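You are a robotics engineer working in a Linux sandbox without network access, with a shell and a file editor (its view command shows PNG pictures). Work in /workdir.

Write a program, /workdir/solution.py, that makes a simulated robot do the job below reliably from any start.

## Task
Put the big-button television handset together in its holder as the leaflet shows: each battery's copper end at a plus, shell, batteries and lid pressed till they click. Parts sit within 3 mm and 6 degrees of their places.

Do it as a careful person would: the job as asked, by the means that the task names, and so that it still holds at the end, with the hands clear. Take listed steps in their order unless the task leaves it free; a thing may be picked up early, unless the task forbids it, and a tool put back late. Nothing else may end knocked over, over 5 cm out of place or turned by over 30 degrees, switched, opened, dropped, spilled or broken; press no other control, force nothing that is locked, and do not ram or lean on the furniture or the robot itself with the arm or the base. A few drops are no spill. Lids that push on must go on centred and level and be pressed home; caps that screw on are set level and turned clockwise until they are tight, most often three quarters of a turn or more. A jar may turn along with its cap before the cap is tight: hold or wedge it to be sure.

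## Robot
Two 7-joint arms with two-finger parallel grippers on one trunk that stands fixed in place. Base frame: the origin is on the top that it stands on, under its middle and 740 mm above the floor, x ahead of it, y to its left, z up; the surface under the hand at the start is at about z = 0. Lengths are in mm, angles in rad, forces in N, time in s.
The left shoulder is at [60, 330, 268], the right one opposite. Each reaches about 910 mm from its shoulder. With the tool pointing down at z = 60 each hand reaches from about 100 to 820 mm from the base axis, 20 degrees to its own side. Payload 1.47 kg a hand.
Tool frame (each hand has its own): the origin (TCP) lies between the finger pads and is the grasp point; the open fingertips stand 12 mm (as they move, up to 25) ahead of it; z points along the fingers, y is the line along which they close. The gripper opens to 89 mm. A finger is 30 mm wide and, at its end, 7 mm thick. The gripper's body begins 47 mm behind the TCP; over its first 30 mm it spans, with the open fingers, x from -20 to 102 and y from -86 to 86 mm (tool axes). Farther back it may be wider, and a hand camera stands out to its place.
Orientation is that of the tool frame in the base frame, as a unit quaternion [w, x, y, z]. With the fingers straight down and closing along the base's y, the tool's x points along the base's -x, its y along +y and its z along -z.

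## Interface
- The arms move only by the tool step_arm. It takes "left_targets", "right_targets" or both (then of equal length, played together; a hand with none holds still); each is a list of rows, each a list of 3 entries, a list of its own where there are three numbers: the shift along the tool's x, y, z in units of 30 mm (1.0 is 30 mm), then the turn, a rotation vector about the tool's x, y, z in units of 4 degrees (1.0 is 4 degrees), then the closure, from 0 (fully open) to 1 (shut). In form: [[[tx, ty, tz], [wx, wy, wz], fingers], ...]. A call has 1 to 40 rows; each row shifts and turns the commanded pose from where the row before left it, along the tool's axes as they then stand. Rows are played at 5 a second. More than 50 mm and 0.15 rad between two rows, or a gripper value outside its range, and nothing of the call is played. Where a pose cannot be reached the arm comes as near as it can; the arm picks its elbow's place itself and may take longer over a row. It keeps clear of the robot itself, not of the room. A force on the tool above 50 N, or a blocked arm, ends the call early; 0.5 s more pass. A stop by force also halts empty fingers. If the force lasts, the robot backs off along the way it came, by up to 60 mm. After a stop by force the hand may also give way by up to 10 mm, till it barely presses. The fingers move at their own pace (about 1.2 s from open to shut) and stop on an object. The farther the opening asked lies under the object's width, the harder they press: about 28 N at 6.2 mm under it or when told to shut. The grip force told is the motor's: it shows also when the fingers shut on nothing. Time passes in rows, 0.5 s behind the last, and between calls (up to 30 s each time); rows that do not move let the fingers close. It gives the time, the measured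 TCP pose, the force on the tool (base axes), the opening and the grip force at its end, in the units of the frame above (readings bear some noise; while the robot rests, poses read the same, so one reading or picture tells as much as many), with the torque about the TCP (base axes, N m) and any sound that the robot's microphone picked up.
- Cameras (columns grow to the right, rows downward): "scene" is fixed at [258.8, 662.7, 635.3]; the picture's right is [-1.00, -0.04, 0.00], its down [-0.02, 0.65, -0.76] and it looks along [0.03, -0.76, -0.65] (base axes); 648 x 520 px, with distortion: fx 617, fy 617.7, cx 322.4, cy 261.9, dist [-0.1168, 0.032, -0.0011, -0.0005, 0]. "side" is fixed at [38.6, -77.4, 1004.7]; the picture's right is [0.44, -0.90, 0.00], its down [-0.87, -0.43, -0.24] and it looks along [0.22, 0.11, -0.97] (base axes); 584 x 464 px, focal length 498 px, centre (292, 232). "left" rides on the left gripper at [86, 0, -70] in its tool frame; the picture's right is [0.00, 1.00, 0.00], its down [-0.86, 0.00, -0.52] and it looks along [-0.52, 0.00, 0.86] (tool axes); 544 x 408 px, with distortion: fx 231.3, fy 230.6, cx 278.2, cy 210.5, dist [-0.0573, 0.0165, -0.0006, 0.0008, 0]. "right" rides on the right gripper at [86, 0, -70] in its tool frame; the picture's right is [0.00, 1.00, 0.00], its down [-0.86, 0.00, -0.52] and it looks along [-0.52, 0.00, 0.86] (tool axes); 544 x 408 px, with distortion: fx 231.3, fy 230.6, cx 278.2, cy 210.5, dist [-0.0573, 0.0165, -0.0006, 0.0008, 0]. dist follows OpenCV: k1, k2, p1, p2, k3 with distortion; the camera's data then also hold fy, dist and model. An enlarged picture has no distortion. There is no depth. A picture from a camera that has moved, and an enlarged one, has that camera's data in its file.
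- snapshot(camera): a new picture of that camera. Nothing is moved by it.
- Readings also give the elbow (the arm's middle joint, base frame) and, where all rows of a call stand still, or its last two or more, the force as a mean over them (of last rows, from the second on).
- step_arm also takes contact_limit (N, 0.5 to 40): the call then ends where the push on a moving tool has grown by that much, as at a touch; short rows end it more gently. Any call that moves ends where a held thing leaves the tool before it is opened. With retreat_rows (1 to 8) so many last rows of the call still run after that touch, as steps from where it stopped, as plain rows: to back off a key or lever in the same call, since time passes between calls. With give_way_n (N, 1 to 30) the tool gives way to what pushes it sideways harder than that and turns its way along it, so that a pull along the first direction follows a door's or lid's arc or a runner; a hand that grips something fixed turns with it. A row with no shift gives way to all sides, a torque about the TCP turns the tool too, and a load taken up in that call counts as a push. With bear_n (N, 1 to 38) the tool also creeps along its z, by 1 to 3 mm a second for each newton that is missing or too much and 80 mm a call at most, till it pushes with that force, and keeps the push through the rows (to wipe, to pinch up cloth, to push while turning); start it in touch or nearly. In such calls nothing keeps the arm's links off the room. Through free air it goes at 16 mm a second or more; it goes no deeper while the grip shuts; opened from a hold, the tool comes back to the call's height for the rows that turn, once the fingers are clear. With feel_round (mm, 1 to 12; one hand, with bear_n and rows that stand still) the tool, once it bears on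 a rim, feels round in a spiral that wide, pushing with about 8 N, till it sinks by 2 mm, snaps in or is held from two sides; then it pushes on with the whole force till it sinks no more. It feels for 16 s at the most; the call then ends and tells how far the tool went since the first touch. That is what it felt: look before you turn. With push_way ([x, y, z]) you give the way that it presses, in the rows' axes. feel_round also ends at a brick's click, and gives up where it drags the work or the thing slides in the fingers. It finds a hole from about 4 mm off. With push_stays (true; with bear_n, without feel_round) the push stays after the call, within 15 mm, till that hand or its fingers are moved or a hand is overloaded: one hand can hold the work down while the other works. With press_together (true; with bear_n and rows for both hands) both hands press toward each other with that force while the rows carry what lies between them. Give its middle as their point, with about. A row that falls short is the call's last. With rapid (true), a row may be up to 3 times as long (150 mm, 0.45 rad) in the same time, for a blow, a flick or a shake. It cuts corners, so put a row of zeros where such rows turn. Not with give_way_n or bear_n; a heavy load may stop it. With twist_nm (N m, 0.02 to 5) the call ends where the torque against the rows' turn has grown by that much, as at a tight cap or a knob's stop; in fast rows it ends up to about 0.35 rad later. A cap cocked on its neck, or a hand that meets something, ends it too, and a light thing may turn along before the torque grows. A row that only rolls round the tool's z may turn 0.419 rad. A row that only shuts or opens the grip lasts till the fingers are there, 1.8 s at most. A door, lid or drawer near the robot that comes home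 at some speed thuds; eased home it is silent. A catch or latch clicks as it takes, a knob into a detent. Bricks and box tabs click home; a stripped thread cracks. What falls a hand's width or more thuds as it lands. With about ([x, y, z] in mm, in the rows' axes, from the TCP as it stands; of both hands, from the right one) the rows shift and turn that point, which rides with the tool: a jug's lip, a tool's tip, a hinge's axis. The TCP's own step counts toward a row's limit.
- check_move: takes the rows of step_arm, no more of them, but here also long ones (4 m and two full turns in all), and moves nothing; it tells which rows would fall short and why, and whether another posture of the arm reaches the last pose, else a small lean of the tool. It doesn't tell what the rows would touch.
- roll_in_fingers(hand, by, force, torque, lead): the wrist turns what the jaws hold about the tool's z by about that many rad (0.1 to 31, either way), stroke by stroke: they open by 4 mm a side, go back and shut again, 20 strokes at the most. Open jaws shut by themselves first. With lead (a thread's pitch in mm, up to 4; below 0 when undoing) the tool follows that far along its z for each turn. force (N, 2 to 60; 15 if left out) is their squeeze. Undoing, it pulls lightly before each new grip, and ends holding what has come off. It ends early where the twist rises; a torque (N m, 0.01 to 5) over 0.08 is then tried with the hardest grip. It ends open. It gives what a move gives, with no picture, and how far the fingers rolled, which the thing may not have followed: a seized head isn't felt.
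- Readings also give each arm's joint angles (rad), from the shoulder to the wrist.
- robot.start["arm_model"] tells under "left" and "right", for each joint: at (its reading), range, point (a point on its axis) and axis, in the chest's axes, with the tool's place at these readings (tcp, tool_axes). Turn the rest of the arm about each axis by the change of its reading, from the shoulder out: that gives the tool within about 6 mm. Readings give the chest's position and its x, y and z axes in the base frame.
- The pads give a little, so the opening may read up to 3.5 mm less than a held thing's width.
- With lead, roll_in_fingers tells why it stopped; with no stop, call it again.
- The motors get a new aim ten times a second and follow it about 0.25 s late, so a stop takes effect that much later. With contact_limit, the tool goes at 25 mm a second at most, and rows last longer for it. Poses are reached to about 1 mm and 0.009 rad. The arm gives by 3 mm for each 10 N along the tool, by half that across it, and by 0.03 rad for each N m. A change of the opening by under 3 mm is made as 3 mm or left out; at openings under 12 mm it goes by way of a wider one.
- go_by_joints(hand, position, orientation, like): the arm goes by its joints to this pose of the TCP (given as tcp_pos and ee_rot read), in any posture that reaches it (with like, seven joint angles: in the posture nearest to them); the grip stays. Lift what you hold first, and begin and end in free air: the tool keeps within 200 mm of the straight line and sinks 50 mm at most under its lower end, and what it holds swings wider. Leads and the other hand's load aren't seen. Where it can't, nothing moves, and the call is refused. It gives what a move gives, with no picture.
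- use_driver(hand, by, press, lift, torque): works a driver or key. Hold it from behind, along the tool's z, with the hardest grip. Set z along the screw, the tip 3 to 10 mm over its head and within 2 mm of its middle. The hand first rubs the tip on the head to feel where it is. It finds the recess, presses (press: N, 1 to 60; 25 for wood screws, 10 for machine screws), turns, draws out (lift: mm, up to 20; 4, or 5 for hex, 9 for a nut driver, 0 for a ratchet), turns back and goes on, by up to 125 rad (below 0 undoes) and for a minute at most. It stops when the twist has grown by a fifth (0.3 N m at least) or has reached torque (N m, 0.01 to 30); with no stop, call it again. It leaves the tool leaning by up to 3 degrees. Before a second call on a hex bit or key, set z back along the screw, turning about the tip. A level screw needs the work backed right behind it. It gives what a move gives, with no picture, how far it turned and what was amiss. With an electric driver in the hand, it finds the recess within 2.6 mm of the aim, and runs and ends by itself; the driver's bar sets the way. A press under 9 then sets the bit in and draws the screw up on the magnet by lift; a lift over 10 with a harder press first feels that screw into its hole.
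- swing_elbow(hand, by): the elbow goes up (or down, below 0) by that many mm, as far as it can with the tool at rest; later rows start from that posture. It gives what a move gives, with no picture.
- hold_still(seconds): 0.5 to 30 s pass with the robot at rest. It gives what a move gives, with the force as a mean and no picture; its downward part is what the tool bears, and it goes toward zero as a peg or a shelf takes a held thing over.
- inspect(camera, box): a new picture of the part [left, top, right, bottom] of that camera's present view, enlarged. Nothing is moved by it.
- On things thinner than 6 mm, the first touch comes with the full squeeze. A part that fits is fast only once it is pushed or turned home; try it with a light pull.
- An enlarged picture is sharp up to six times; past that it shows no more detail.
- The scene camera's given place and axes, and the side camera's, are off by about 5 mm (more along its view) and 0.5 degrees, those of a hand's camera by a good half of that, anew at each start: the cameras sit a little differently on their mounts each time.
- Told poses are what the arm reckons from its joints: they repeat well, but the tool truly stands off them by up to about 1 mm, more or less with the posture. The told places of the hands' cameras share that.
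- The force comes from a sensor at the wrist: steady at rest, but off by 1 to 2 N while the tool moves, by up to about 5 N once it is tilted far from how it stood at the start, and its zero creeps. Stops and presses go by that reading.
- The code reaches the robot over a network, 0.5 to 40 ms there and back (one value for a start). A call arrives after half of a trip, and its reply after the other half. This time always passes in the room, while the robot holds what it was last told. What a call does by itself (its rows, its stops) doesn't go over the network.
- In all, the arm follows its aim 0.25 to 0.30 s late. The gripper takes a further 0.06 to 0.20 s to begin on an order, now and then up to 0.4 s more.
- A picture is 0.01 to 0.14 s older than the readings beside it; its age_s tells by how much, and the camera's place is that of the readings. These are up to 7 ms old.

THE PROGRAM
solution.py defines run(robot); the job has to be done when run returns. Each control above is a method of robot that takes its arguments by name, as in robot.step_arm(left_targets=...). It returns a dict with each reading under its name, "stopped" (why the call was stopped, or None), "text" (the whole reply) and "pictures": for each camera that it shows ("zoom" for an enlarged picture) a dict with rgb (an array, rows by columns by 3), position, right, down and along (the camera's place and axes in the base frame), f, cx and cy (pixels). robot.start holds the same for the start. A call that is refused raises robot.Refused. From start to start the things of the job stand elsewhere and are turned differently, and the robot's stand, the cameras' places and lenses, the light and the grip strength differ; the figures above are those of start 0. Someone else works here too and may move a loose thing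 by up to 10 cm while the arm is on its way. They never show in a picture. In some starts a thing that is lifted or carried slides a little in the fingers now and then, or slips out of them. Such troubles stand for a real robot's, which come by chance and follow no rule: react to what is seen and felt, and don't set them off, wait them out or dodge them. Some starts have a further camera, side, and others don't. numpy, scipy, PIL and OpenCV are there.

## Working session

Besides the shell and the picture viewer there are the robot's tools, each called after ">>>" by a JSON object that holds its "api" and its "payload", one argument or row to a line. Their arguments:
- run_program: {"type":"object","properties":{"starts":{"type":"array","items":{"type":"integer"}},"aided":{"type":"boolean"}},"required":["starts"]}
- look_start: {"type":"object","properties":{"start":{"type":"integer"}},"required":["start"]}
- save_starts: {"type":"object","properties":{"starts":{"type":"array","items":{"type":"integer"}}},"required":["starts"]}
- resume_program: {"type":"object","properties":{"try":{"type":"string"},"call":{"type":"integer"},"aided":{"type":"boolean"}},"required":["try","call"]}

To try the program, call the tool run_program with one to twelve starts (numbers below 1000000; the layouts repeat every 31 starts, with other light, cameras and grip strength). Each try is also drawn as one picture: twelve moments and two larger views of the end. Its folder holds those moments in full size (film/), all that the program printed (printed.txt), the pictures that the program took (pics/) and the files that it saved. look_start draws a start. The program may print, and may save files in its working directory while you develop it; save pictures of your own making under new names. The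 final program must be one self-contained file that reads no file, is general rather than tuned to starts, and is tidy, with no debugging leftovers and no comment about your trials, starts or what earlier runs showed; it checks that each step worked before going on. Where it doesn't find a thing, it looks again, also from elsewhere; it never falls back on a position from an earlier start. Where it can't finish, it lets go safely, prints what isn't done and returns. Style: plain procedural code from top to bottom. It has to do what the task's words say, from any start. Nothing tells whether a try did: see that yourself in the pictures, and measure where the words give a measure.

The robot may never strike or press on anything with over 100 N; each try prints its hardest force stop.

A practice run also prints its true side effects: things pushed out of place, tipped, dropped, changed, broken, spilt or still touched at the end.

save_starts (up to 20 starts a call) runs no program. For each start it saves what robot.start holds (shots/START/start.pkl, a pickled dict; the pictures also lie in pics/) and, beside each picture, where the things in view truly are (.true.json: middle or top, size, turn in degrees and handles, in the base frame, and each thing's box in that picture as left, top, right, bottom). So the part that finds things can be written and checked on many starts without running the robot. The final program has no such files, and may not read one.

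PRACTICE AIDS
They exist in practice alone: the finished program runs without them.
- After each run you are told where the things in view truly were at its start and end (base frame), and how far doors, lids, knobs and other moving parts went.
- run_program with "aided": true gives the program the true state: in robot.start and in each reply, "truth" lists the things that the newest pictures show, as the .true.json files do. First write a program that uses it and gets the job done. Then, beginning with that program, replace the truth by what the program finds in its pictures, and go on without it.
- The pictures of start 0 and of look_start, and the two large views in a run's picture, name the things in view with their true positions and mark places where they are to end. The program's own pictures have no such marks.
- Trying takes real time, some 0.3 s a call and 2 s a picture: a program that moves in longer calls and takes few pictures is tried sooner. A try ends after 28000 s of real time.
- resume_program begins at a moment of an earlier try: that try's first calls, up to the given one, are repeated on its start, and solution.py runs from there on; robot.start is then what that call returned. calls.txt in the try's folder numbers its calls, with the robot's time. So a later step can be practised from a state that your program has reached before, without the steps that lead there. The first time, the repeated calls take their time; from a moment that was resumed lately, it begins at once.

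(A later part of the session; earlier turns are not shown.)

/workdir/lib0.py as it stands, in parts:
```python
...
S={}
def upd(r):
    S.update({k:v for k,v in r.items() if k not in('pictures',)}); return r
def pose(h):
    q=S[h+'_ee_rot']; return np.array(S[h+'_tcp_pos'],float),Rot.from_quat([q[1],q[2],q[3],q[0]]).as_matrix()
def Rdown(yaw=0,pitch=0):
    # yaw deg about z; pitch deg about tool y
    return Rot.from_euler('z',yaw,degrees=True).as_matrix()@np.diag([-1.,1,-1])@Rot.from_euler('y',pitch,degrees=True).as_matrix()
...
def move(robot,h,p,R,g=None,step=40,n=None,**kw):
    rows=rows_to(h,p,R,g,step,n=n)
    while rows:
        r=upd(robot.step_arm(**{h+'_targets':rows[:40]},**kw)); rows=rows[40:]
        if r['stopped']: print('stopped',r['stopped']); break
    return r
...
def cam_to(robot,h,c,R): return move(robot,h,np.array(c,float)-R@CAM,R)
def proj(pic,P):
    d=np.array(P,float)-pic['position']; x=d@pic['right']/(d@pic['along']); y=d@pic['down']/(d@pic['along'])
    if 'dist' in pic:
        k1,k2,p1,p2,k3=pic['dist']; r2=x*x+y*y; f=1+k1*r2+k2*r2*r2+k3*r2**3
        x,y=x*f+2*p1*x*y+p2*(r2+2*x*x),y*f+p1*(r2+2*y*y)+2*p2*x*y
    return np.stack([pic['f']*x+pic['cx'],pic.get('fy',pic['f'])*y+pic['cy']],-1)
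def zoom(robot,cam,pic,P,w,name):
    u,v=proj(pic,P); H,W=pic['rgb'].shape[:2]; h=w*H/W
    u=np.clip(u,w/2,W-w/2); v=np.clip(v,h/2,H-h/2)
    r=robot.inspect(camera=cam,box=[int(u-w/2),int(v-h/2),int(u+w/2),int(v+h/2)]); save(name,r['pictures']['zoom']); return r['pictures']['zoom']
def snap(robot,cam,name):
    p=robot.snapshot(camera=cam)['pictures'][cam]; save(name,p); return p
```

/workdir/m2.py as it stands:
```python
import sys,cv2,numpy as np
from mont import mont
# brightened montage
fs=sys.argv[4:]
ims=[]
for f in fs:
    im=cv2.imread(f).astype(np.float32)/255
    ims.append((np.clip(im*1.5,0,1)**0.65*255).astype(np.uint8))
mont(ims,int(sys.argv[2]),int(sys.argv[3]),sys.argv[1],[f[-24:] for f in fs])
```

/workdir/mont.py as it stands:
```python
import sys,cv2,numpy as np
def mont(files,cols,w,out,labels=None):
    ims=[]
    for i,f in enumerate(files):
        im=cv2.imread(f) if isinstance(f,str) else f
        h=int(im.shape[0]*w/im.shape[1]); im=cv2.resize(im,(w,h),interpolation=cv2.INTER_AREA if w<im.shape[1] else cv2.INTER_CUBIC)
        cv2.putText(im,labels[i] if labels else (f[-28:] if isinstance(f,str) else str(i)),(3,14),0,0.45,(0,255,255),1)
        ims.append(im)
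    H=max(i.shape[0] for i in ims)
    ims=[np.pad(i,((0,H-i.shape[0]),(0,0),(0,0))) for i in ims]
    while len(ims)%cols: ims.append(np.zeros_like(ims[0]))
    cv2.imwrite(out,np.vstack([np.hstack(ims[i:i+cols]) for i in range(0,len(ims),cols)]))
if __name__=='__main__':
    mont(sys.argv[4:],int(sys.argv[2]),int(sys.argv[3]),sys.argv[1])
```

View /workdir/v/a.png

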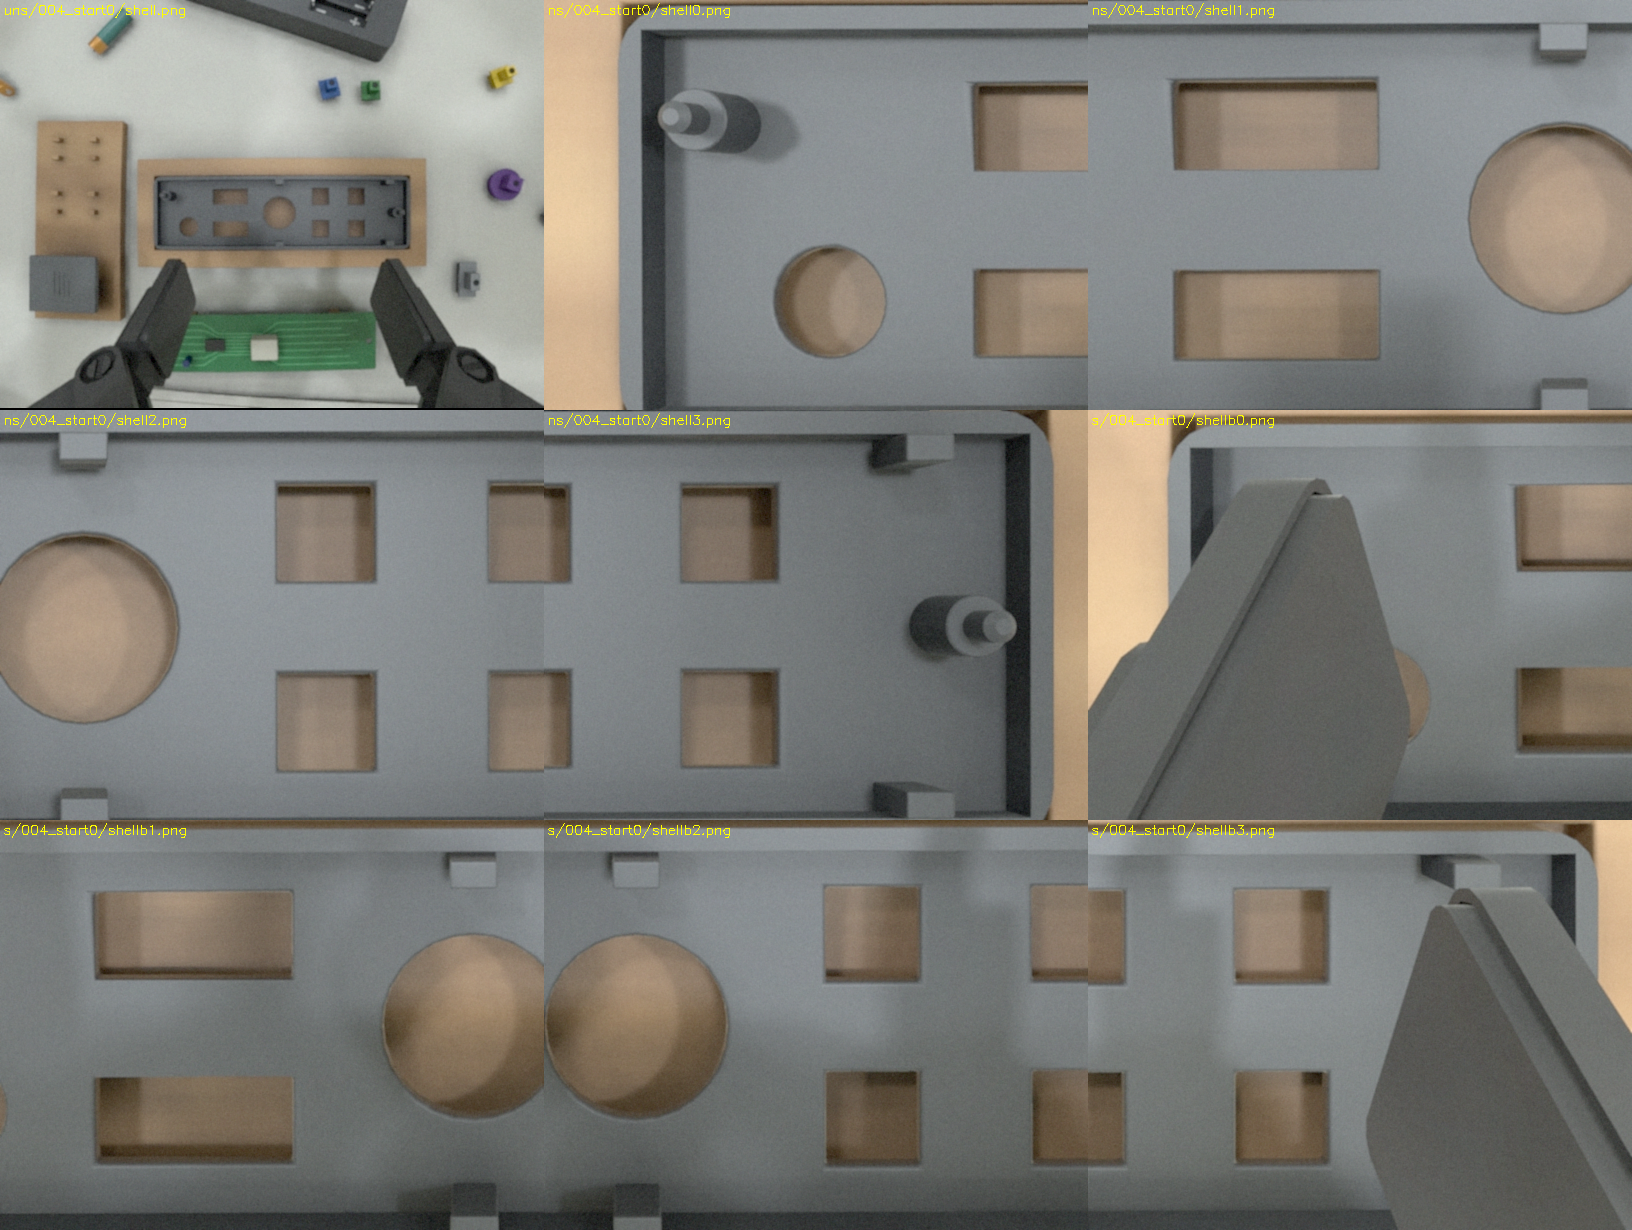

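View /workdir/v/b.png

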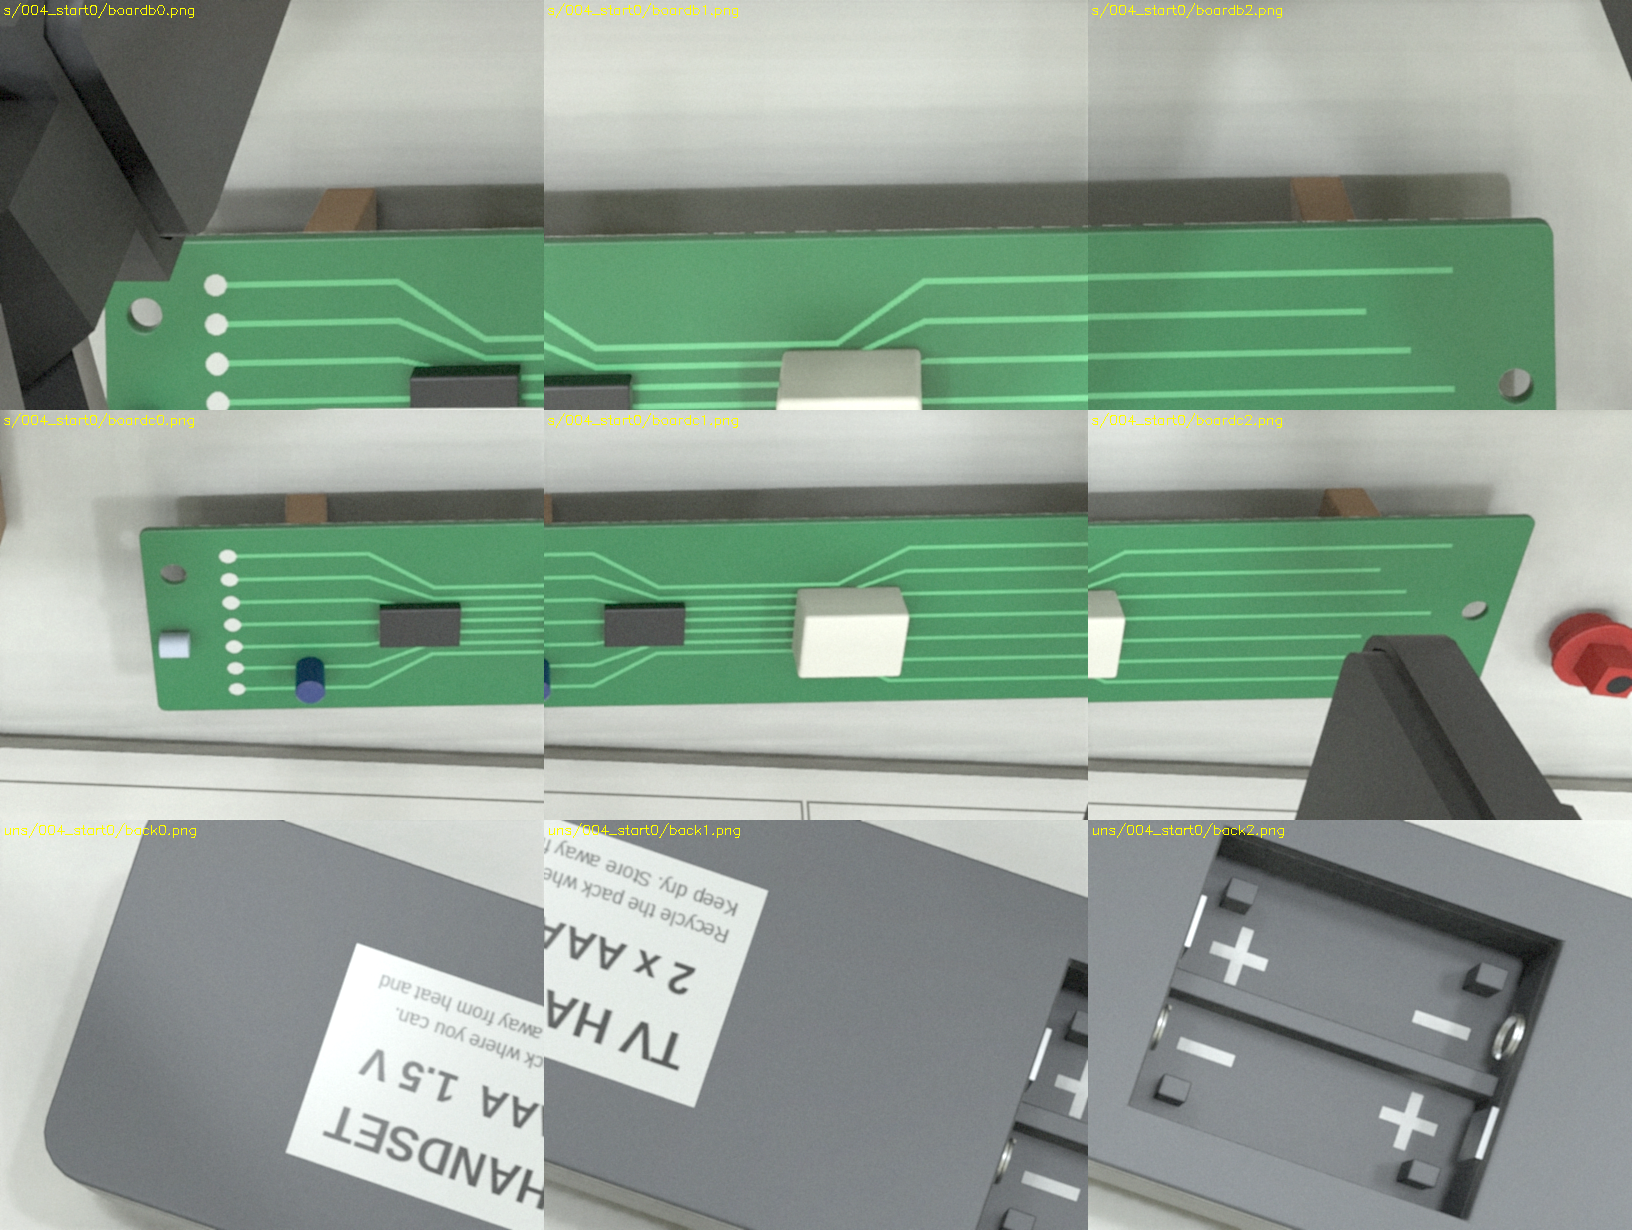

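View /workdir/v/c.png

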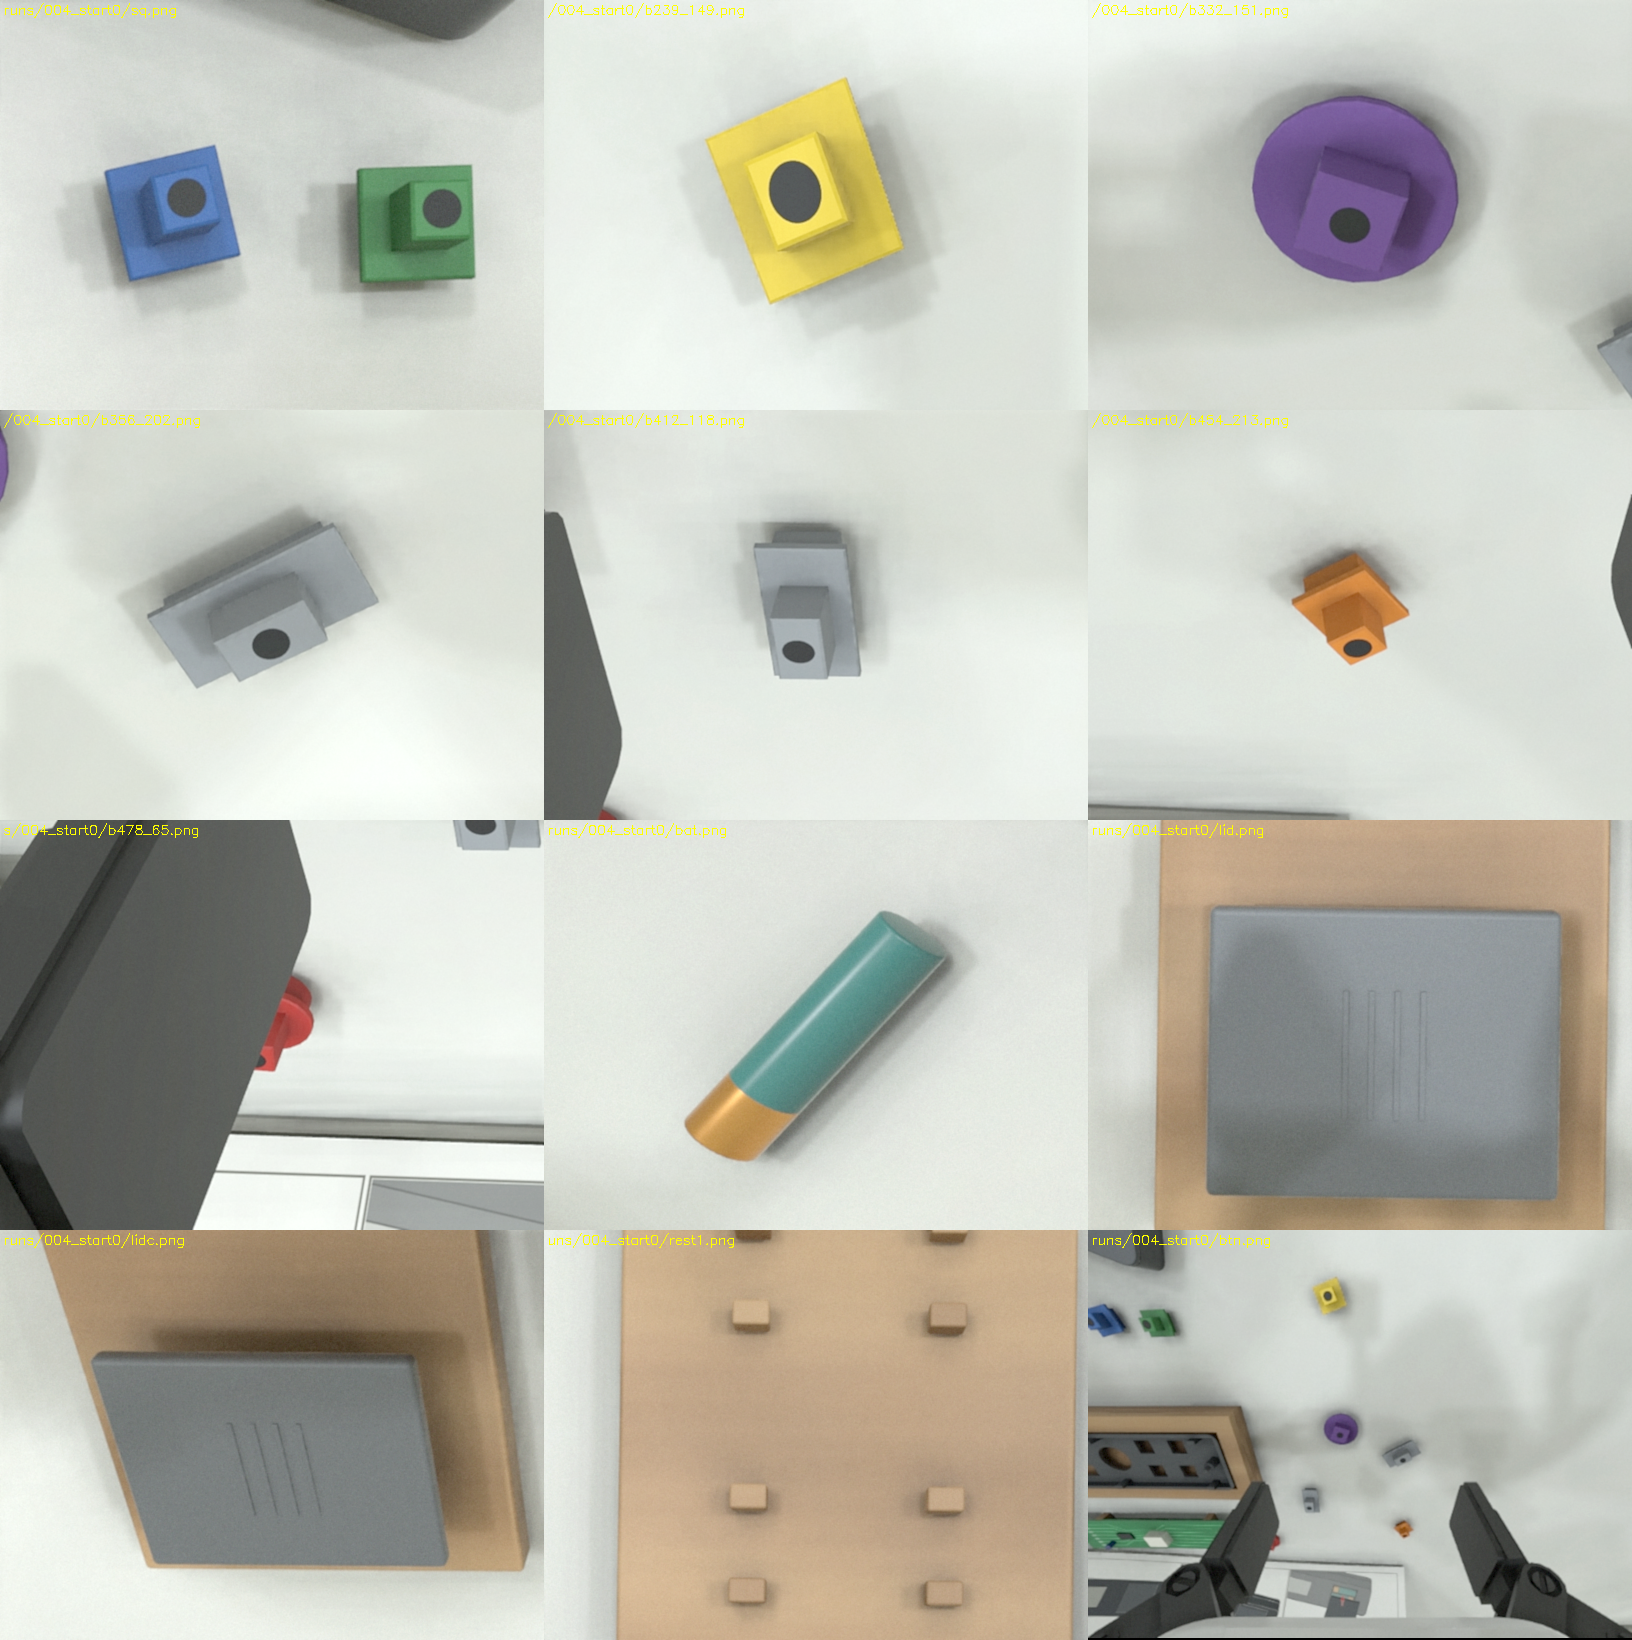

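```bash
cd /workdir; cat > rect.py <<'E'
import numpy as np,cv2,pickle,json
from lib0 import proj
def load(f):
    if f.endswith('.pkl'): return pickle.load(open(f,'rb'))
    j=json.load(open(f[:-4]+'.json')); p={k:(np.array(v) if isinstance(v,list) else v) for k,v in j.items()}
    p['rgb']=cv2.imread(f)[:,:,::-1].copy(); return p
def rectify(pics,O,U,V,ur,vr,s):
    us=np.arange(ur[0],ur[1],1/s); vs=np.arange(vr[0],vr[1],1/s)
    P=np.array(O,float)+us[None,:,None]*np.array(U,float)+vs[:,None,None]*np.array(V,float)
    out=np.zeros(P.shape,np.uint8)
    for p in pics:
        uv=proj(p,P).astype(np.float32)
        im=cv2.remap(p['rgb'],uv[...,0],uv[...,1],cv2.INTER_CUBIC)
        H,W=p['rgb'].shape[:2]
        m=(uv[...,0]>2)&(uv[...,0]<W-3)&(uv[...,1]>2)&(uv[...,1]<H-3)&((P-p['position'])@p['along']>0)
        out[m]=im[m]
    return out
def show(im,ur,vr,s,f,tick=5,gain=1.5):
    im=(np.clip(im[:,:,::-1]/255*gain,0,1)**0.65*255).astype(np.uint8).copy()
    ov=im.copy()
    for u in range(int(np.ceil(ur[0]/tick))*tick,int(ur[1])+1,tick):
        x=int(round((u-ur[0])*s)); cv2.line(ov,(x,0),(x,im.shape[0]),(0,0,255) if u%(2*tick)==0 else (255,255,0),1)
    for v in range(int(np.ceil(vr[0]/tick))*tick,int(vr[1])+1,tick):
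        y=int(round((v-vr[0])*s)); cv2.line(ov,(0,y),(im.shape[1],y),(0,0,255) if v%(2*tick)==0 else (255,255,0),1)
    im=cv2.addWeighted(im,.75,ov,.25,0)
    for u in range(int(np.ceil(ur[0]/tick/2))*tick*2,int(ur[1])+1,tick*2): cv2.putText(im,str(u),(int((u-ur[0])*s)-8,12),0,.4,(0,255,255),1)
    for v in range(int(np.ceil(vr[0]/tick/2))*tick*2,int(vr[1])+1,tick*2): cv2.putText(im,str(v),(0,int((v-vr[0])*s)+4),0,.4,(0,255,255),1)
    if f: cv2.imwrite(f,im)
    return im
E
cat > t2.py <<'E'
from rect import *
d='runs/004_start0/'
ps=[load(d+f'shell{i}.pkl') for i in range(4)]
ims=[]
for z in (16.5,33):
    ur=(-102,102);vr=(-32,32)
    ims.append(show(rectify(ps,[355,-40,z],[0,1,0],[1,0,0],ur,vr,9),ur,vr,9,None))
cv2.imwrite('v/a.png',np.vstack(ims))
E
python3 t2.py
```

```text
(no output)
```

View /workdir/v/a.png

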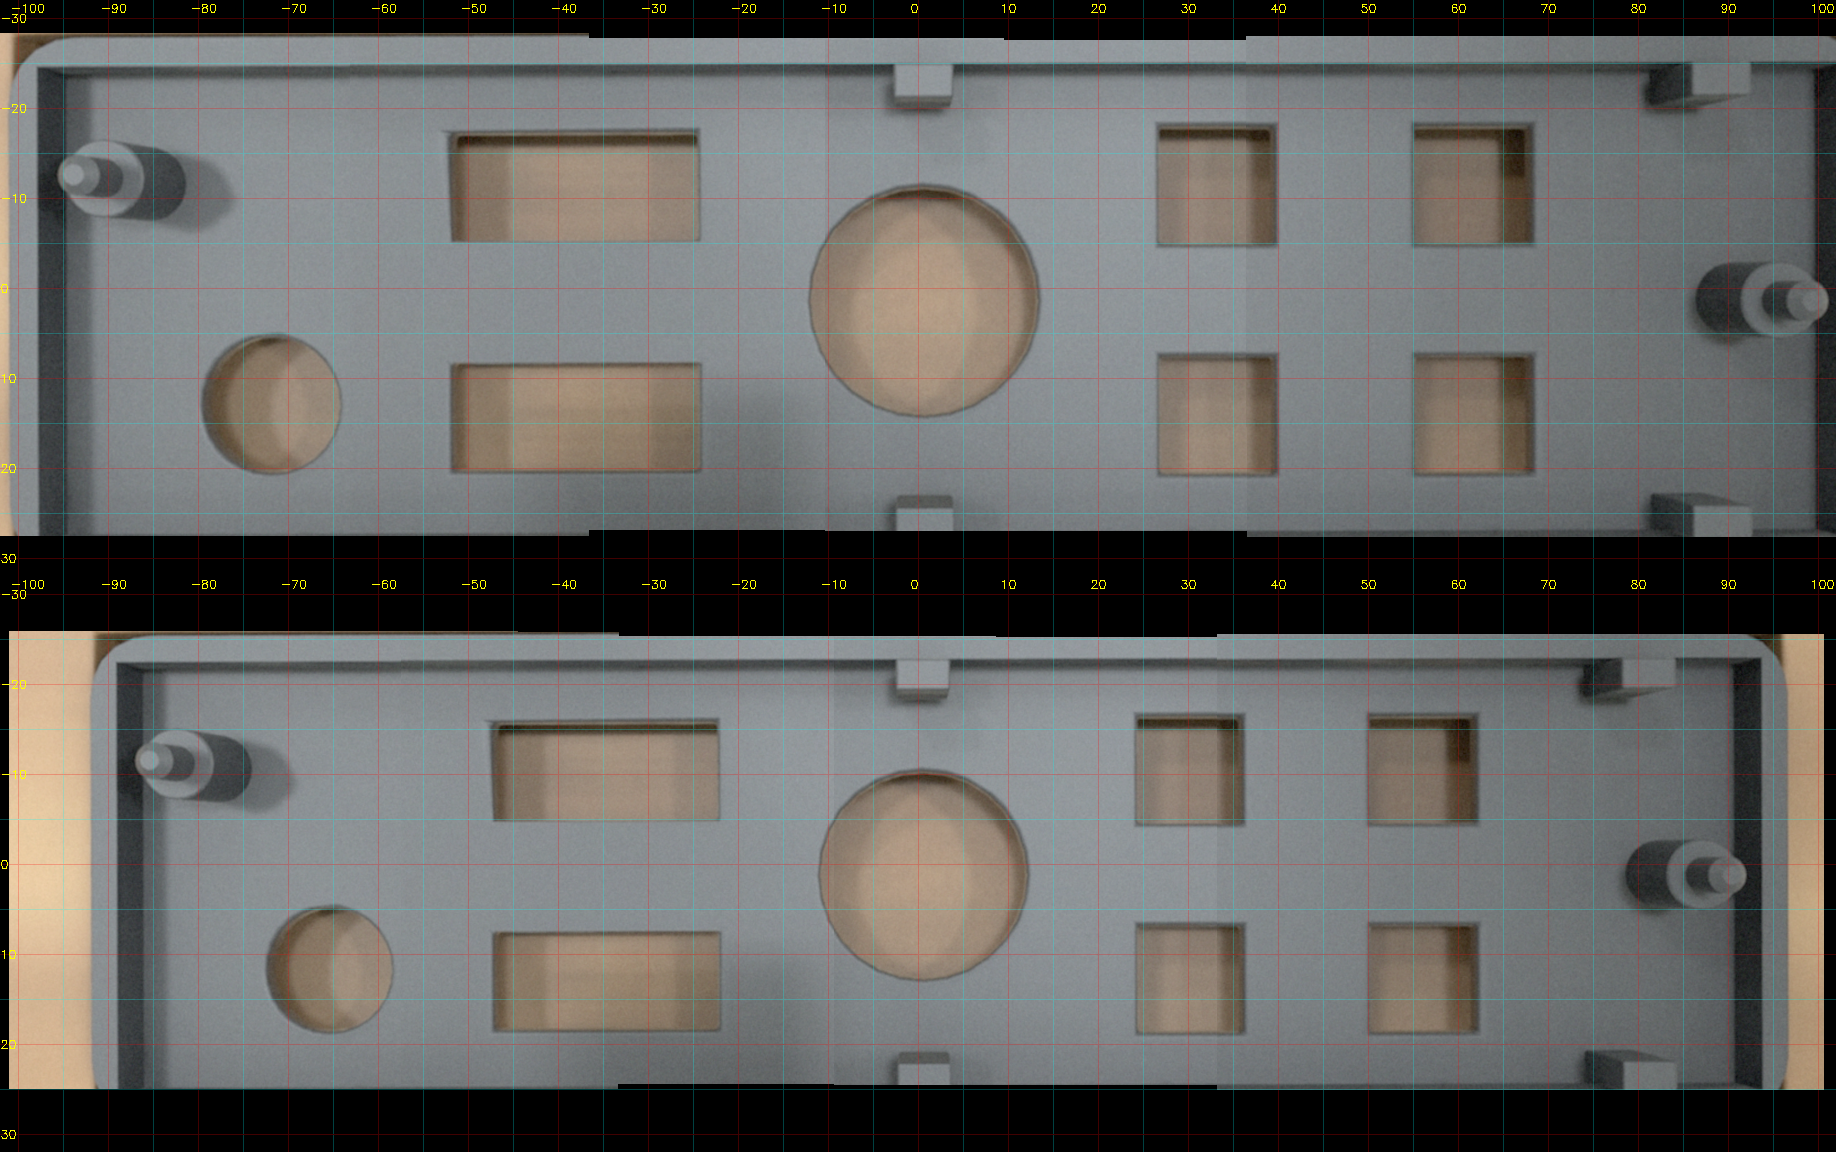

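View /workdir/runs/004_start0/film.png

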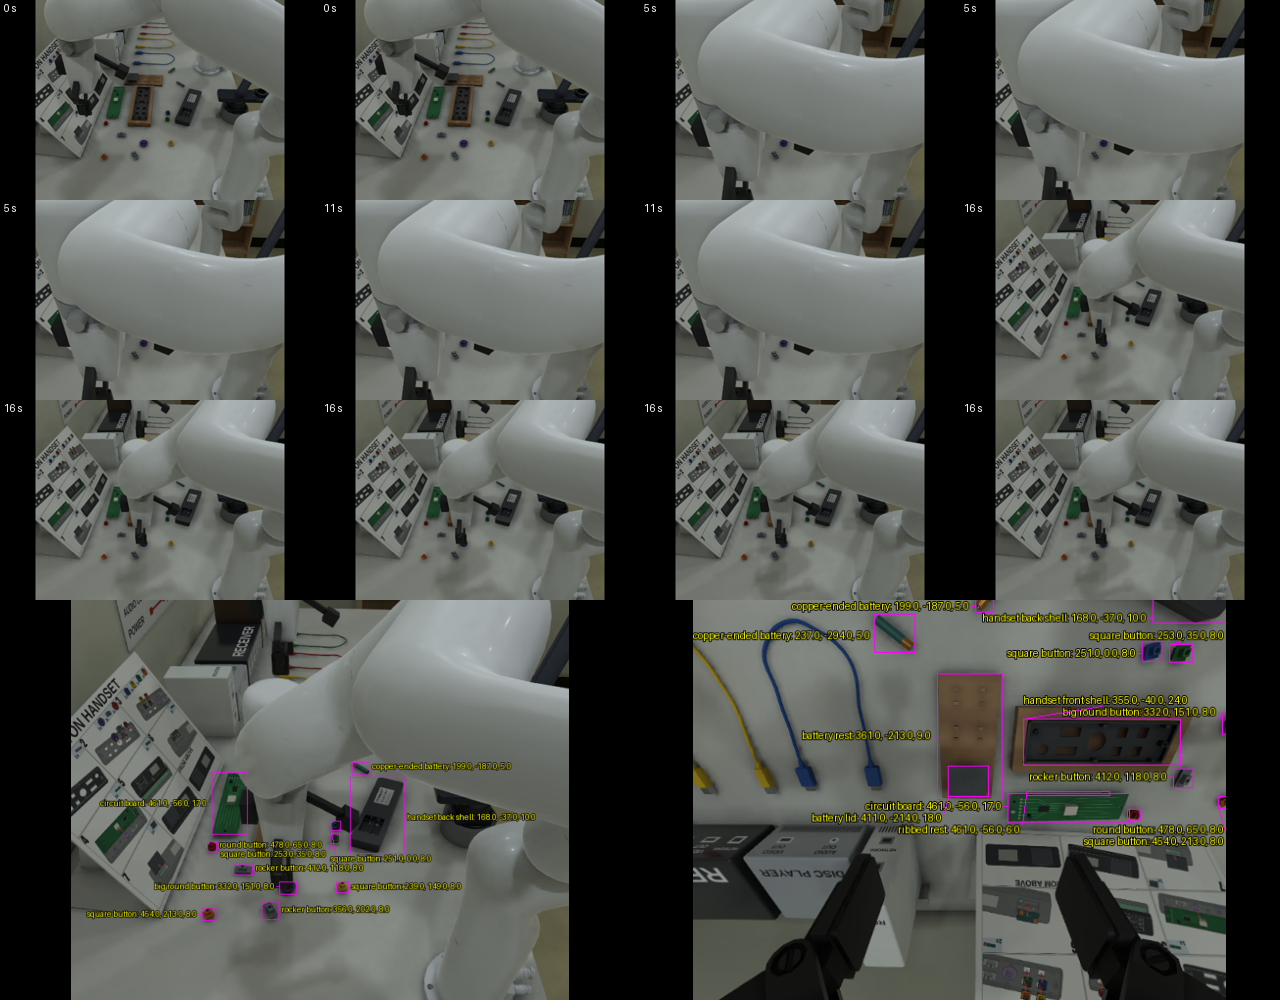

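```bash
cd /workdir; cat lib0.py > solution.py; cat >> solution.py <<'E'
import time
def pr(tag,h):
    p,R=pose(h); print(tag,S['time_s'],p,S[h+'_ee_rot'],S[h+'_force'],S[h+'_opening'],S[h+'_grip_force'])
def run(robot):
    upd(robot.start)
    t0=time.time()
    R=Rdown()
    move(robot,'left',[300,300,100],R); pr('move','left')
    upd(robot.hold_still(seconds=0.5)); pr('hold','left')
    upd(robot.hold_still(seconds=1)); pr('hold','left')
    for i in range(3):
        move(robot,'left',[300,300,100],R); pr('again','left')
    for i in range(4):
        upd(robot.step_arm(left_targets=[[[0.01,0,0],[0,0,0],0]])); pr('x+.3','left')
    for i in range(4):
        upd(robot.step_arm(left_targets=[[[0,0,0],[0,0,0],0]])); pr('zero','left')
    for i in range(4):
        upd(robot.step_arm(left_targets=[[[0,0.01,0],[0,0,0],0]])); pr('y+.3','left')
    for i in range(3):
        upd(robot.step_arm(left_targets=[[[0,0,0.3],[0,0,0],0]])); pr('z+9','left')
    for g in [0,.3,.5,.7,.8,.85,.9,1]:
        move(robot,'left',[300,300,36],R,g=g)
        r=upd(robot.step_arm(left_targets=[[[0,0,0],[0,0,0],g]])); pr('g%g'%g,'left')
        r=move(robot,'left',[300,300,5],R,step=2,contact_limit=3); pr('touch','left')
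        upd(robot.hold_still(seconds=0.5)); pr('hold','left')
    print(r['text'])
    move(robot,'left',[350,150,150],R,g=0.9)
    p=snap(robot,'left','own'); zoom(robot,'left',p,[350,150,135],110,'ownz')
    # look at left fingers with right camera from -y side
    Rr=Rdown(90,-40)
    r=cam_to(robot,'right',[350,-40,170],Rr)
    p=snap(robot,'right','f1'); zoom(robot,'right',p,[350,150,150],110,'f1z'); pr('f1','left')
    move(robot,'left',[350,150,150],Rdown(-90))
    p=snap(robot,'right','f2'); zoom(robot,'right',p,[350,150,150],110,'f2z'); pr('f2','left')
    print(time.time()-t0)
E
```

```text
(no output)
```

>>> {"api": "run_program", "payload": {
  "starts": [0]
}}

```text
start 0: the program ran to its end; ended at 71 s after 62 calls; force stops 0; side effects: none; picture: runs/005_start0/film.png
truly, at the start (base frame, mm): round button middle [478.0, 65.0, 8.0], turned 172.0 degrees; rocker button middle [356.0, 202.0, 8.0], turned -58.0 degrees; rocker button middle [412.0, 118.0, 8.0], turned 179.0 degrees; big round button middle [332.0, 151.0, 8.0], turned -110.0 degrees; square button middle [454.0, 213.0, 8.0], turned 127.0 degrees; square button middle [253.0, 35.0, 8.0], turned 92.0 degrees; square button middle [239.0, 149.0, 8.0], turned -70.0 degrees; square button middle [251.0, 0.0, 8.0], turned -167.0 degrees; circuit board middle [461.0, -56.0, 17.0], turned -89.0 degrees; handset back shell middle [168.0, -37.0, 10.0], turned -109.0 degrees; copper-ended battery middle [199.0, -187.0, 5.0], turned -44.0 degrees; copper-ended battery middle [237.0, -294.0, 5.0], turned 53.0 degrees; battery lid middle [411.0, -214.0, 18.0], turned -91.0 degrees; handset leaflet middle [614.0, 5.0, 133.0], turned -94.0 degrees; handset front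 shell middle [355.0, -40.0, 24.0], turned -90.0 degrees; battery rest middle [361.0, -213.0, 9.0], turned -91.0 degrees
truly, at the end (base frame, mm): round button middle [478.0, 65.0, 8.0], turned 172.0 degrees; rocker button middle [356.0, 202.0, 8.0], turned -58.0 degrees; rocker button middle [412.0, 118.0, 8.0], turned 179.0 degrees; big round button middle [332.0, 151.0, 8.0], turned -110.0 degrees; square button middle [454.0, 213.0, 8.0], turned 127.0 degrees; square button middle [253.0, 35.0, 8.0], turned 92.0 degrees; square button middle [239.0, 149.0, 8.0], turned -70.0 degrees; square button middle [251.0, 0.0, 8.0], turned -167.0 degrees; circuit board middle [461.0, -56.0, 17.0], turned -89.0 degrees; handset back shell middle [168.0, -37.0, 10.0], turned -109.0 degrees; copper-ended battery middle [199.0, -187.0, 5.0], turned -44.0 degrees; copper-ended battery middle [237.0, -294.0, 5.0], turned 53.0 degrees; battery lid middle [411.0, -214.0, 18.0], turned -91.0 degrees; handset front shell middle [355.0, -40.0, 24.0], turned -90.0 degrees; ribbed rest middle [461.0, -56.0, 6.0], turned -89.0 degrees; handset leaflet middle [614.0, 5.0, 133.0], turned -94.0 degrees
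 tool got
touch 45.2 [299.8 300.2  25.4] [0.001, -0.001, 1.0, 0.0] [0.3, 0.0, 0.5] 17.7 0.0
hold 46.2 [299.7 300.3  25.4] [0.001, -0.001, 1.0, 0.0] [0.2, 0.1, 0.4] 18.1 0.0
g0.85 48.4 [299.3 299.9  35.4] [0.001, 0.004, 1.0, 0.0] [0.2, 0.2, 0.0] 12.7 0.1
stopped stopped in row 8 (left hand): the force on the tool changed by as much as was asked; the commanded pose now lies on the row's line, as far along as the tool got
touch 50.5 [300.1 300.   25.2] [0.001, 0.003, 1.0, 0.0] [0.1, 0.4, 0.7] 12.7 0.0
hold 51.5 [300.  300.   25.2] [0.001, 0.003, 1.0, 0.0] [0.4, 0.2, 0.6] 12.7 0.0
g0.9 53.6 [299.9 300.3  36. ] [-0.003, -0.002, 1.0, 0.0] [0.3, 0.0, -0.2] 9.7 0.0
stopped stopped in row 8 (left hand): the force on the tool changed by as much as was asked; the commanded pose now lies on the row's line, as far along as the tool got
touch 55.7 [300.2 300.   25.4] [-0.003, -0.002, 1.0, 0.0] [-0.2, 0.0, 0.9] 9.7 0.3
hold 56.8 [300.3 300.1  25.4] [-0.003, -0.002, 1.0, 0.0] [-0.2, 0.1, 0.5] 9.7 0.1
g1 58.9 [299.4 300.1  35.3] [0.001, -0.002, 1.0, 0.0] [-0.1, 0.4, -0.1] 0.0 22.8
stopped stopped in row 8 (left hand): the force on the tool changed by as much as was asked; the commanded pose now lies on the row's line, as far along as the tool got
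touch 61.1 [299.7 299.9  24.3] [0.0, 0.003, 1.0, 0.0] [0.0, -0.3, 1.1] 0.0 22.7
hold 62.2 [299.7 299.9  24.3] [0.001, 0.003, 1.0, 0.0] [0.2, 0.2, 0.6] 0.0 22.2
time_s: 61.1
left_tcp_pos: [299.7, 299.9, 24.3]
left_ee_rot: [0.0, 0.003, 1.0, 0.0]
left_force: [0.0, -0.3, 1.1]
left_torque: [-0.04, 0.0, 0.0]
left_opening: 0.0
left_grip_force: 22.7
left_joint angles: [1.014, -0.476, -1.166, 2.988, -0.929, 0.553, -2.405]
left_elbow: [40.0, 454.0, 538.1]
right_tcp_pos: [371.2, -122.4, 355.4]
right_ee_rot: [0.0, -0.001, 1.0, -0.001]
right_force: [0.0, 0.0, -0.1]
right_torque: [0.0, 0.0, 0.0]
right_opening: 88.7
right_grip_force: 0.1
right_joint angles: [1.044, -0.377, -0.363, 2.021, -0.133, 1.477, -2.426]
right_elbow: [45.0, -393.1, 559.0]
left joints allow a turn about the tool's z of: [0.873, -6.283]
chest position: [-0.1, -0.0, 267.9]
chest axes: [[1.0, 0.0, 0.0], [0.0, 1.0, 0.0], [0.0, 0.0, 1.0]]
stopped in row 8 (left hand): the force on the tool changed by as much as was asked; the commanded pose now lies on the row's line, as far along as the tool got
f1 68.0 [349.9 150.9 149.7] [-0.001, -0.002, 1.0, 0.001] [0.1, 0.3, 0.0] 10.1 0.1
f2 71.1 [348.9 148.2 149.3] [0.003, 0.701, 0.713, -0.003] [0.1, -0.1, 0.1] 10.1 0.1
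45.394484996795654
```

```bash
cd /workdir; d=$(ls -d runs/* | tail -1); cat $d/printed.txt; python3 m2.py v/a.png 3 544 $d/own.png $d/f1.png $d/f2.png $d/ownz.png $d/f1z.png $d/f2z.png
```

```text
move 1.8 [299.5 299.6  99.9] [0.001, 0.0, 1.0, -0.001] [0.0, -0.2, 0.2] 88.7 0.0
hold 2.9 [300.1 299.4 100.3] [0.0, -0.001, 1.0, 0.0] [0.1, -0.1, 0.0] 88.7 0.0
hold 4.4 [300.  299.4 100.3] [0.0, 0.0, 1.0, 0.0] [0.0, -0.1, 0.1] 88.7 0.0
again 5.2 [299.7 300.5 100.2] [0.0, -0.001, 1.0, 0.0] [-0.2, 0.0, -0.1] 88.7 0.0
again 6.0 [299.8 300.4 100.2] [0.0, 0.0, 1.0, 0.0] [-0.1, -0.1, 0.0] 88.7 0.0
again 6.8 [300.1 299.4  99.2] [0.0, 0.0, 1.0, 0.0] [0.0, 0.0, 0.0] 88.7 0.1
x+.3 7.5 [300.1 299.4  99.3] [0.0, -0.001, 1.0, 0.0] [0.0, 0.1, 0.2] 88.7 0.2
x+.3 8.3 [300.1 299.4  99.3] [0.0, 0.0, 1.0, 0.0] [0.1, 0.1, 0.1] 88.7 0.0
x+.3 9.1 [300.1 299.4  99.3] [0.0, -0.001, 1.0, 0.0] [0.1, 0.2, 0.1] 88.7 0.0
x+.3 9.9 [299.  299.6  99. ] [0.0, 0.0, 1.0, 0.0] [0.1, 0.0, 0.0] 88.7 0.1
zero 10.7 [299.1 299.6  99.1] [0.0, -0.001, 1.0, 0.0] [0.2, 0.1, -0.2] 88.7 0.1
zero 11.5 [299.1 299.6  99.1] [0.0, 0.0, 1.0, 0.0] [0.1, 0.0, -0.1] 88.7 0.0
zero 12.3 [299.1 299.6  99.1] [0.0, 0.0, 1.0, 0.0] [0.2, 0.0, -0.1] 88.7 0.1
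zero 13.1 [299.1 299.6  99.1] [0.0, -0.001, 1.0, 0.0] [0.2, 0.1, -0.1] 88.7 0.1
y+.3 13.9 [299.1 299.6  99.1] [0.0, -0.001, 1.0, 0.0] [0.1, 0.1, -0.1] 88.7 0.0
y+.3 14.6 [298.9 300.7  99.3] [0.0, -0.001, 1.0, 0.0] [0.1, -0.1, 0.1] 88.7 0.1
y+.3 15.4 [298.9 300.7  99.3] [0.0, -0.001, 1.0, 0.0] [0.1, -0.1, 0.1] 88.7 0.0
y+.3 16.2 [298.9 300.7  99.3] [0.0, -0.001, 1.0, 0.0] [0.0, 0.0, 0.3] 88.7 0.0
z+9 17.0 [299.1 301.3  90.4] [0.0, 0.0, 1.0, 0.0] [-0.1, -0.1, -0.1] 88.7 0.0
z+9 17.8 [298.8 301.4  81.8] [-0.001, 0.0, 1.0, 0.0] [0.0, 0.0, 0.2] 88.7 0.1
z+9 18.6 [299.1 301.5  72.7] [0.0, 0.0, 1.0, 0.0] [-0.2, 0.1, -0.1] 88.7 0.0
g0 20.2 [299.8 299.7  36.2] [0.0, -0.001, 1.0, 0.0] [0.0, -0.1, 0.0] 88.7 0.1
stopped stopped in row 14 (left hand): the force on the tool changed by as much as was asked; the commanded pose now lies on the row's line, as far along as the tool got
touch 23.5 [300.3 299.4  12.2] [0.0, 0.004, 1.0, 0.0] [0.2, 0.0, 0.6] 88.7 1.0
hold 24.5 [300.3 299.5  12.2] [0.0, 0.004, 1.0, 0.0] [0.3, -0.1, 0.6] 88.7 0.2
g0.3 26.6 [299.5 300.4  36. ] [-0.001, -0.001, 1.0, 0.0] [0.0, 0.1, 0.1] 61.9 0.0
stopped stopped in row 10 (left hand): the force on the tool changed by as much as was asked; the commanded pose now lies on the row's line, as far along as the tool got
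touch 29.2 [300.1 300.1  20.6] [0.0, -0.001, 1.0, 0.0] [0.1, 0.0, 0.3] 61.9 0.4
hold 30.2 [300.  300.1  20.5] [0.0, -0.001, 1.0, 0.0] [0.1, -0.1, 0.4] 61.9 0.5
g0.5 32.4 [299.7 300.4  36.3] [-0.001, -0.001, 1.0, 0.001] [0.1, 0.0, 0.0] 44.8 0.0
stopped stopped in row 9 (left hand): the force on the tool changed by as much as was asked; the commanded pose now lies on the row's line, as far along as the tool got
touch 34.6 [300.1 299.9  23.4] [-0.001, -0.001, 1.0, 0.0] [0.3, 0.4, 1.3] 44.8 0.1
hold 35.6 [300.1 299.9  23.4] [0.0, -0.001, 1.0, 0.0] [0.5, 0.3, 0.9] 44.8 0.1
g0.7 37.8 [299.9 300.1  36.1] [0.0, 0.004, 1.0, 0.0] [0.1, 0.3, 0.0] 26.8 0.1
stopped stopped in row 8 (left hand): the force on the tool changed by as much as was asked; the commanded pose now lies on the row's line, as far along as the tool got
touch 39.9 [300.4 299.7  25.2] [0.001, -0.001, 1.0, -0.001] [0.2, 0.0, 1.0] 26.8 0.0
hold 41.0 [300.3 299.8  25.2] [0.001, -0.001, 1.0, -0.001] [0.2, 0.0, 0.6] 26.8 0.1
g0.8 43.1 [300.  300.   35.4] [0.001, -0.001, 1.0, 0.0] [0.1, 0.2, 0.0] 18.1 0.1
stopped stopped in row 8 (left hand): the force on the tool changed by as much as was asked; the commanded pose now lies on the row's line, as far along as the tool got
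touch 45.2 [299.8 300.2  25.4] [0.001, -0.001, 1.0, 0.0] [0.3, 0.0, 0.5] 17.7 0.0
hold 46.2 [299.7 300.3  25.4] [0.001, -0.001, 1.0, 0.0] [0.2, 0.1, 0.4] 18.1 0.0
g0.85 48.4 [299.3 299.9  35.4] [0.001, 0.004, 1.0, 0.0] [0.2, 0.2, 0.0] 12.7 0.1
stopped stopped in row 8 (left hand): the force on the tool changed by as much as was asked; the commanded pose now lies on the row's line, as far along as the tool got
touch 50.5 [300.1 300.   25.2] [0.001, 0.003, 1.0, 0.0] [0.1, 0.4, 0.7] 12.7 0.0
hold 51.5 [300.  300.   25.2] [0.001, 0.003, 1.0, 0.0] [0.4, 0.2, 0.6] 12.7 0.0
g0.9 53.6 [299.9 300.3  36. ] [-0.003, -0.002, 1.0, 0.0] [0.3, 0.0, -0.2] 9.7 0.0
stopped stopped in row 8 (left hand): the force on the tool changed by as much as was asked; the commanded pose now lies on the row's line, as far along as the tool got
touch 55.7 [300.2 300.   25.4] [-0.003, -0.002, 1.0, 0.0] [-0.2, 0.0, 0.9] 9.7 0.3
hold 56.8 [300.3 300.1  25.4] [-0.003, -0.002, 1.0, 0.0] [-0.2, 0.1, 0.5] 9.7 0.1
g1 58.9 [299.4 300.1  35.3] [0.001, -0.002, 1.0, 0.0] [-0.1, 0.4, -0.1] 0.0 22.8
stopped stopped in row 8 (left hand): the force on the tool changed by as much as was asked; the commanded pose now lies on the row's line, as far along as the tool got
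touch 61.1 [299.7 299.9  24.3] [0.0, 0.003, 1.0, 0.0] [0.0, -0.3, 1.1] 0.0 22.7
hold 62.2 [299.7 299.9  24.3] [0.001, 0.003, 1.0, 0.0] [0.2, 0.2, 0.6] 0.0 22.2
time_s: 61.1
left_tcp_pos: [299.7, 299.9, 24.3]
left_ee_rot: [0.0, 0.003, 1.0, 0.0]
left_force: [0.0, -0.3, 1.1]
left_torque: [-0.04, 0.0, 0.0]
left_opening: 0.0
left_grip_force: 22.7
left_joint angles: [1.014, -0.476, -1.166, 2.988, -0.929, 0.553, -2.405]
left_elbow: [40.0, 454.0, 538.1]
right_tcp_pos: [371.2, -122.4, 355.4]
right_ee_rot: [0.0, -0.001, 1.0, -0.001]
right_force: [0.0, 0.0, -0.1]
right_torque: [0.0, 0.0, 0.0]
right_opening: 88.7
right_grip_force: 0.1
right_joint angles: [1.044, -0.377, -0.363, 2.021, -0.133, 1.477, -2.426]
right_elbow: [45.0, -393.1, 559.0]
left joints allow a turn about the tool's z of: [0.873, -6.283]
chest position: [-0.1, -0.0, 267.9]
chest axes: [[1.0, 0.0, 0.0], [0.0, 1.0, 0.0], [0.0, 0.0, 1.0]]
stopped in row 8 (left hand): the force on the tool changed by as much as was asked; the commanded pose now lies on the row's line, as far along as the tool got
f1 68.0 [349.9 150.9 149.7] [-0.001, -0.002, 1.0, 0.001] [0.1, 0.3, 0.0] 10.1 0.1
f2 71.1 [348.9 148.2 149.3] [0.003, 0.701, 0.713, -0.003] [0.1, -0.1, 0.1] 10.1 0.1
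45.394484996795654
```

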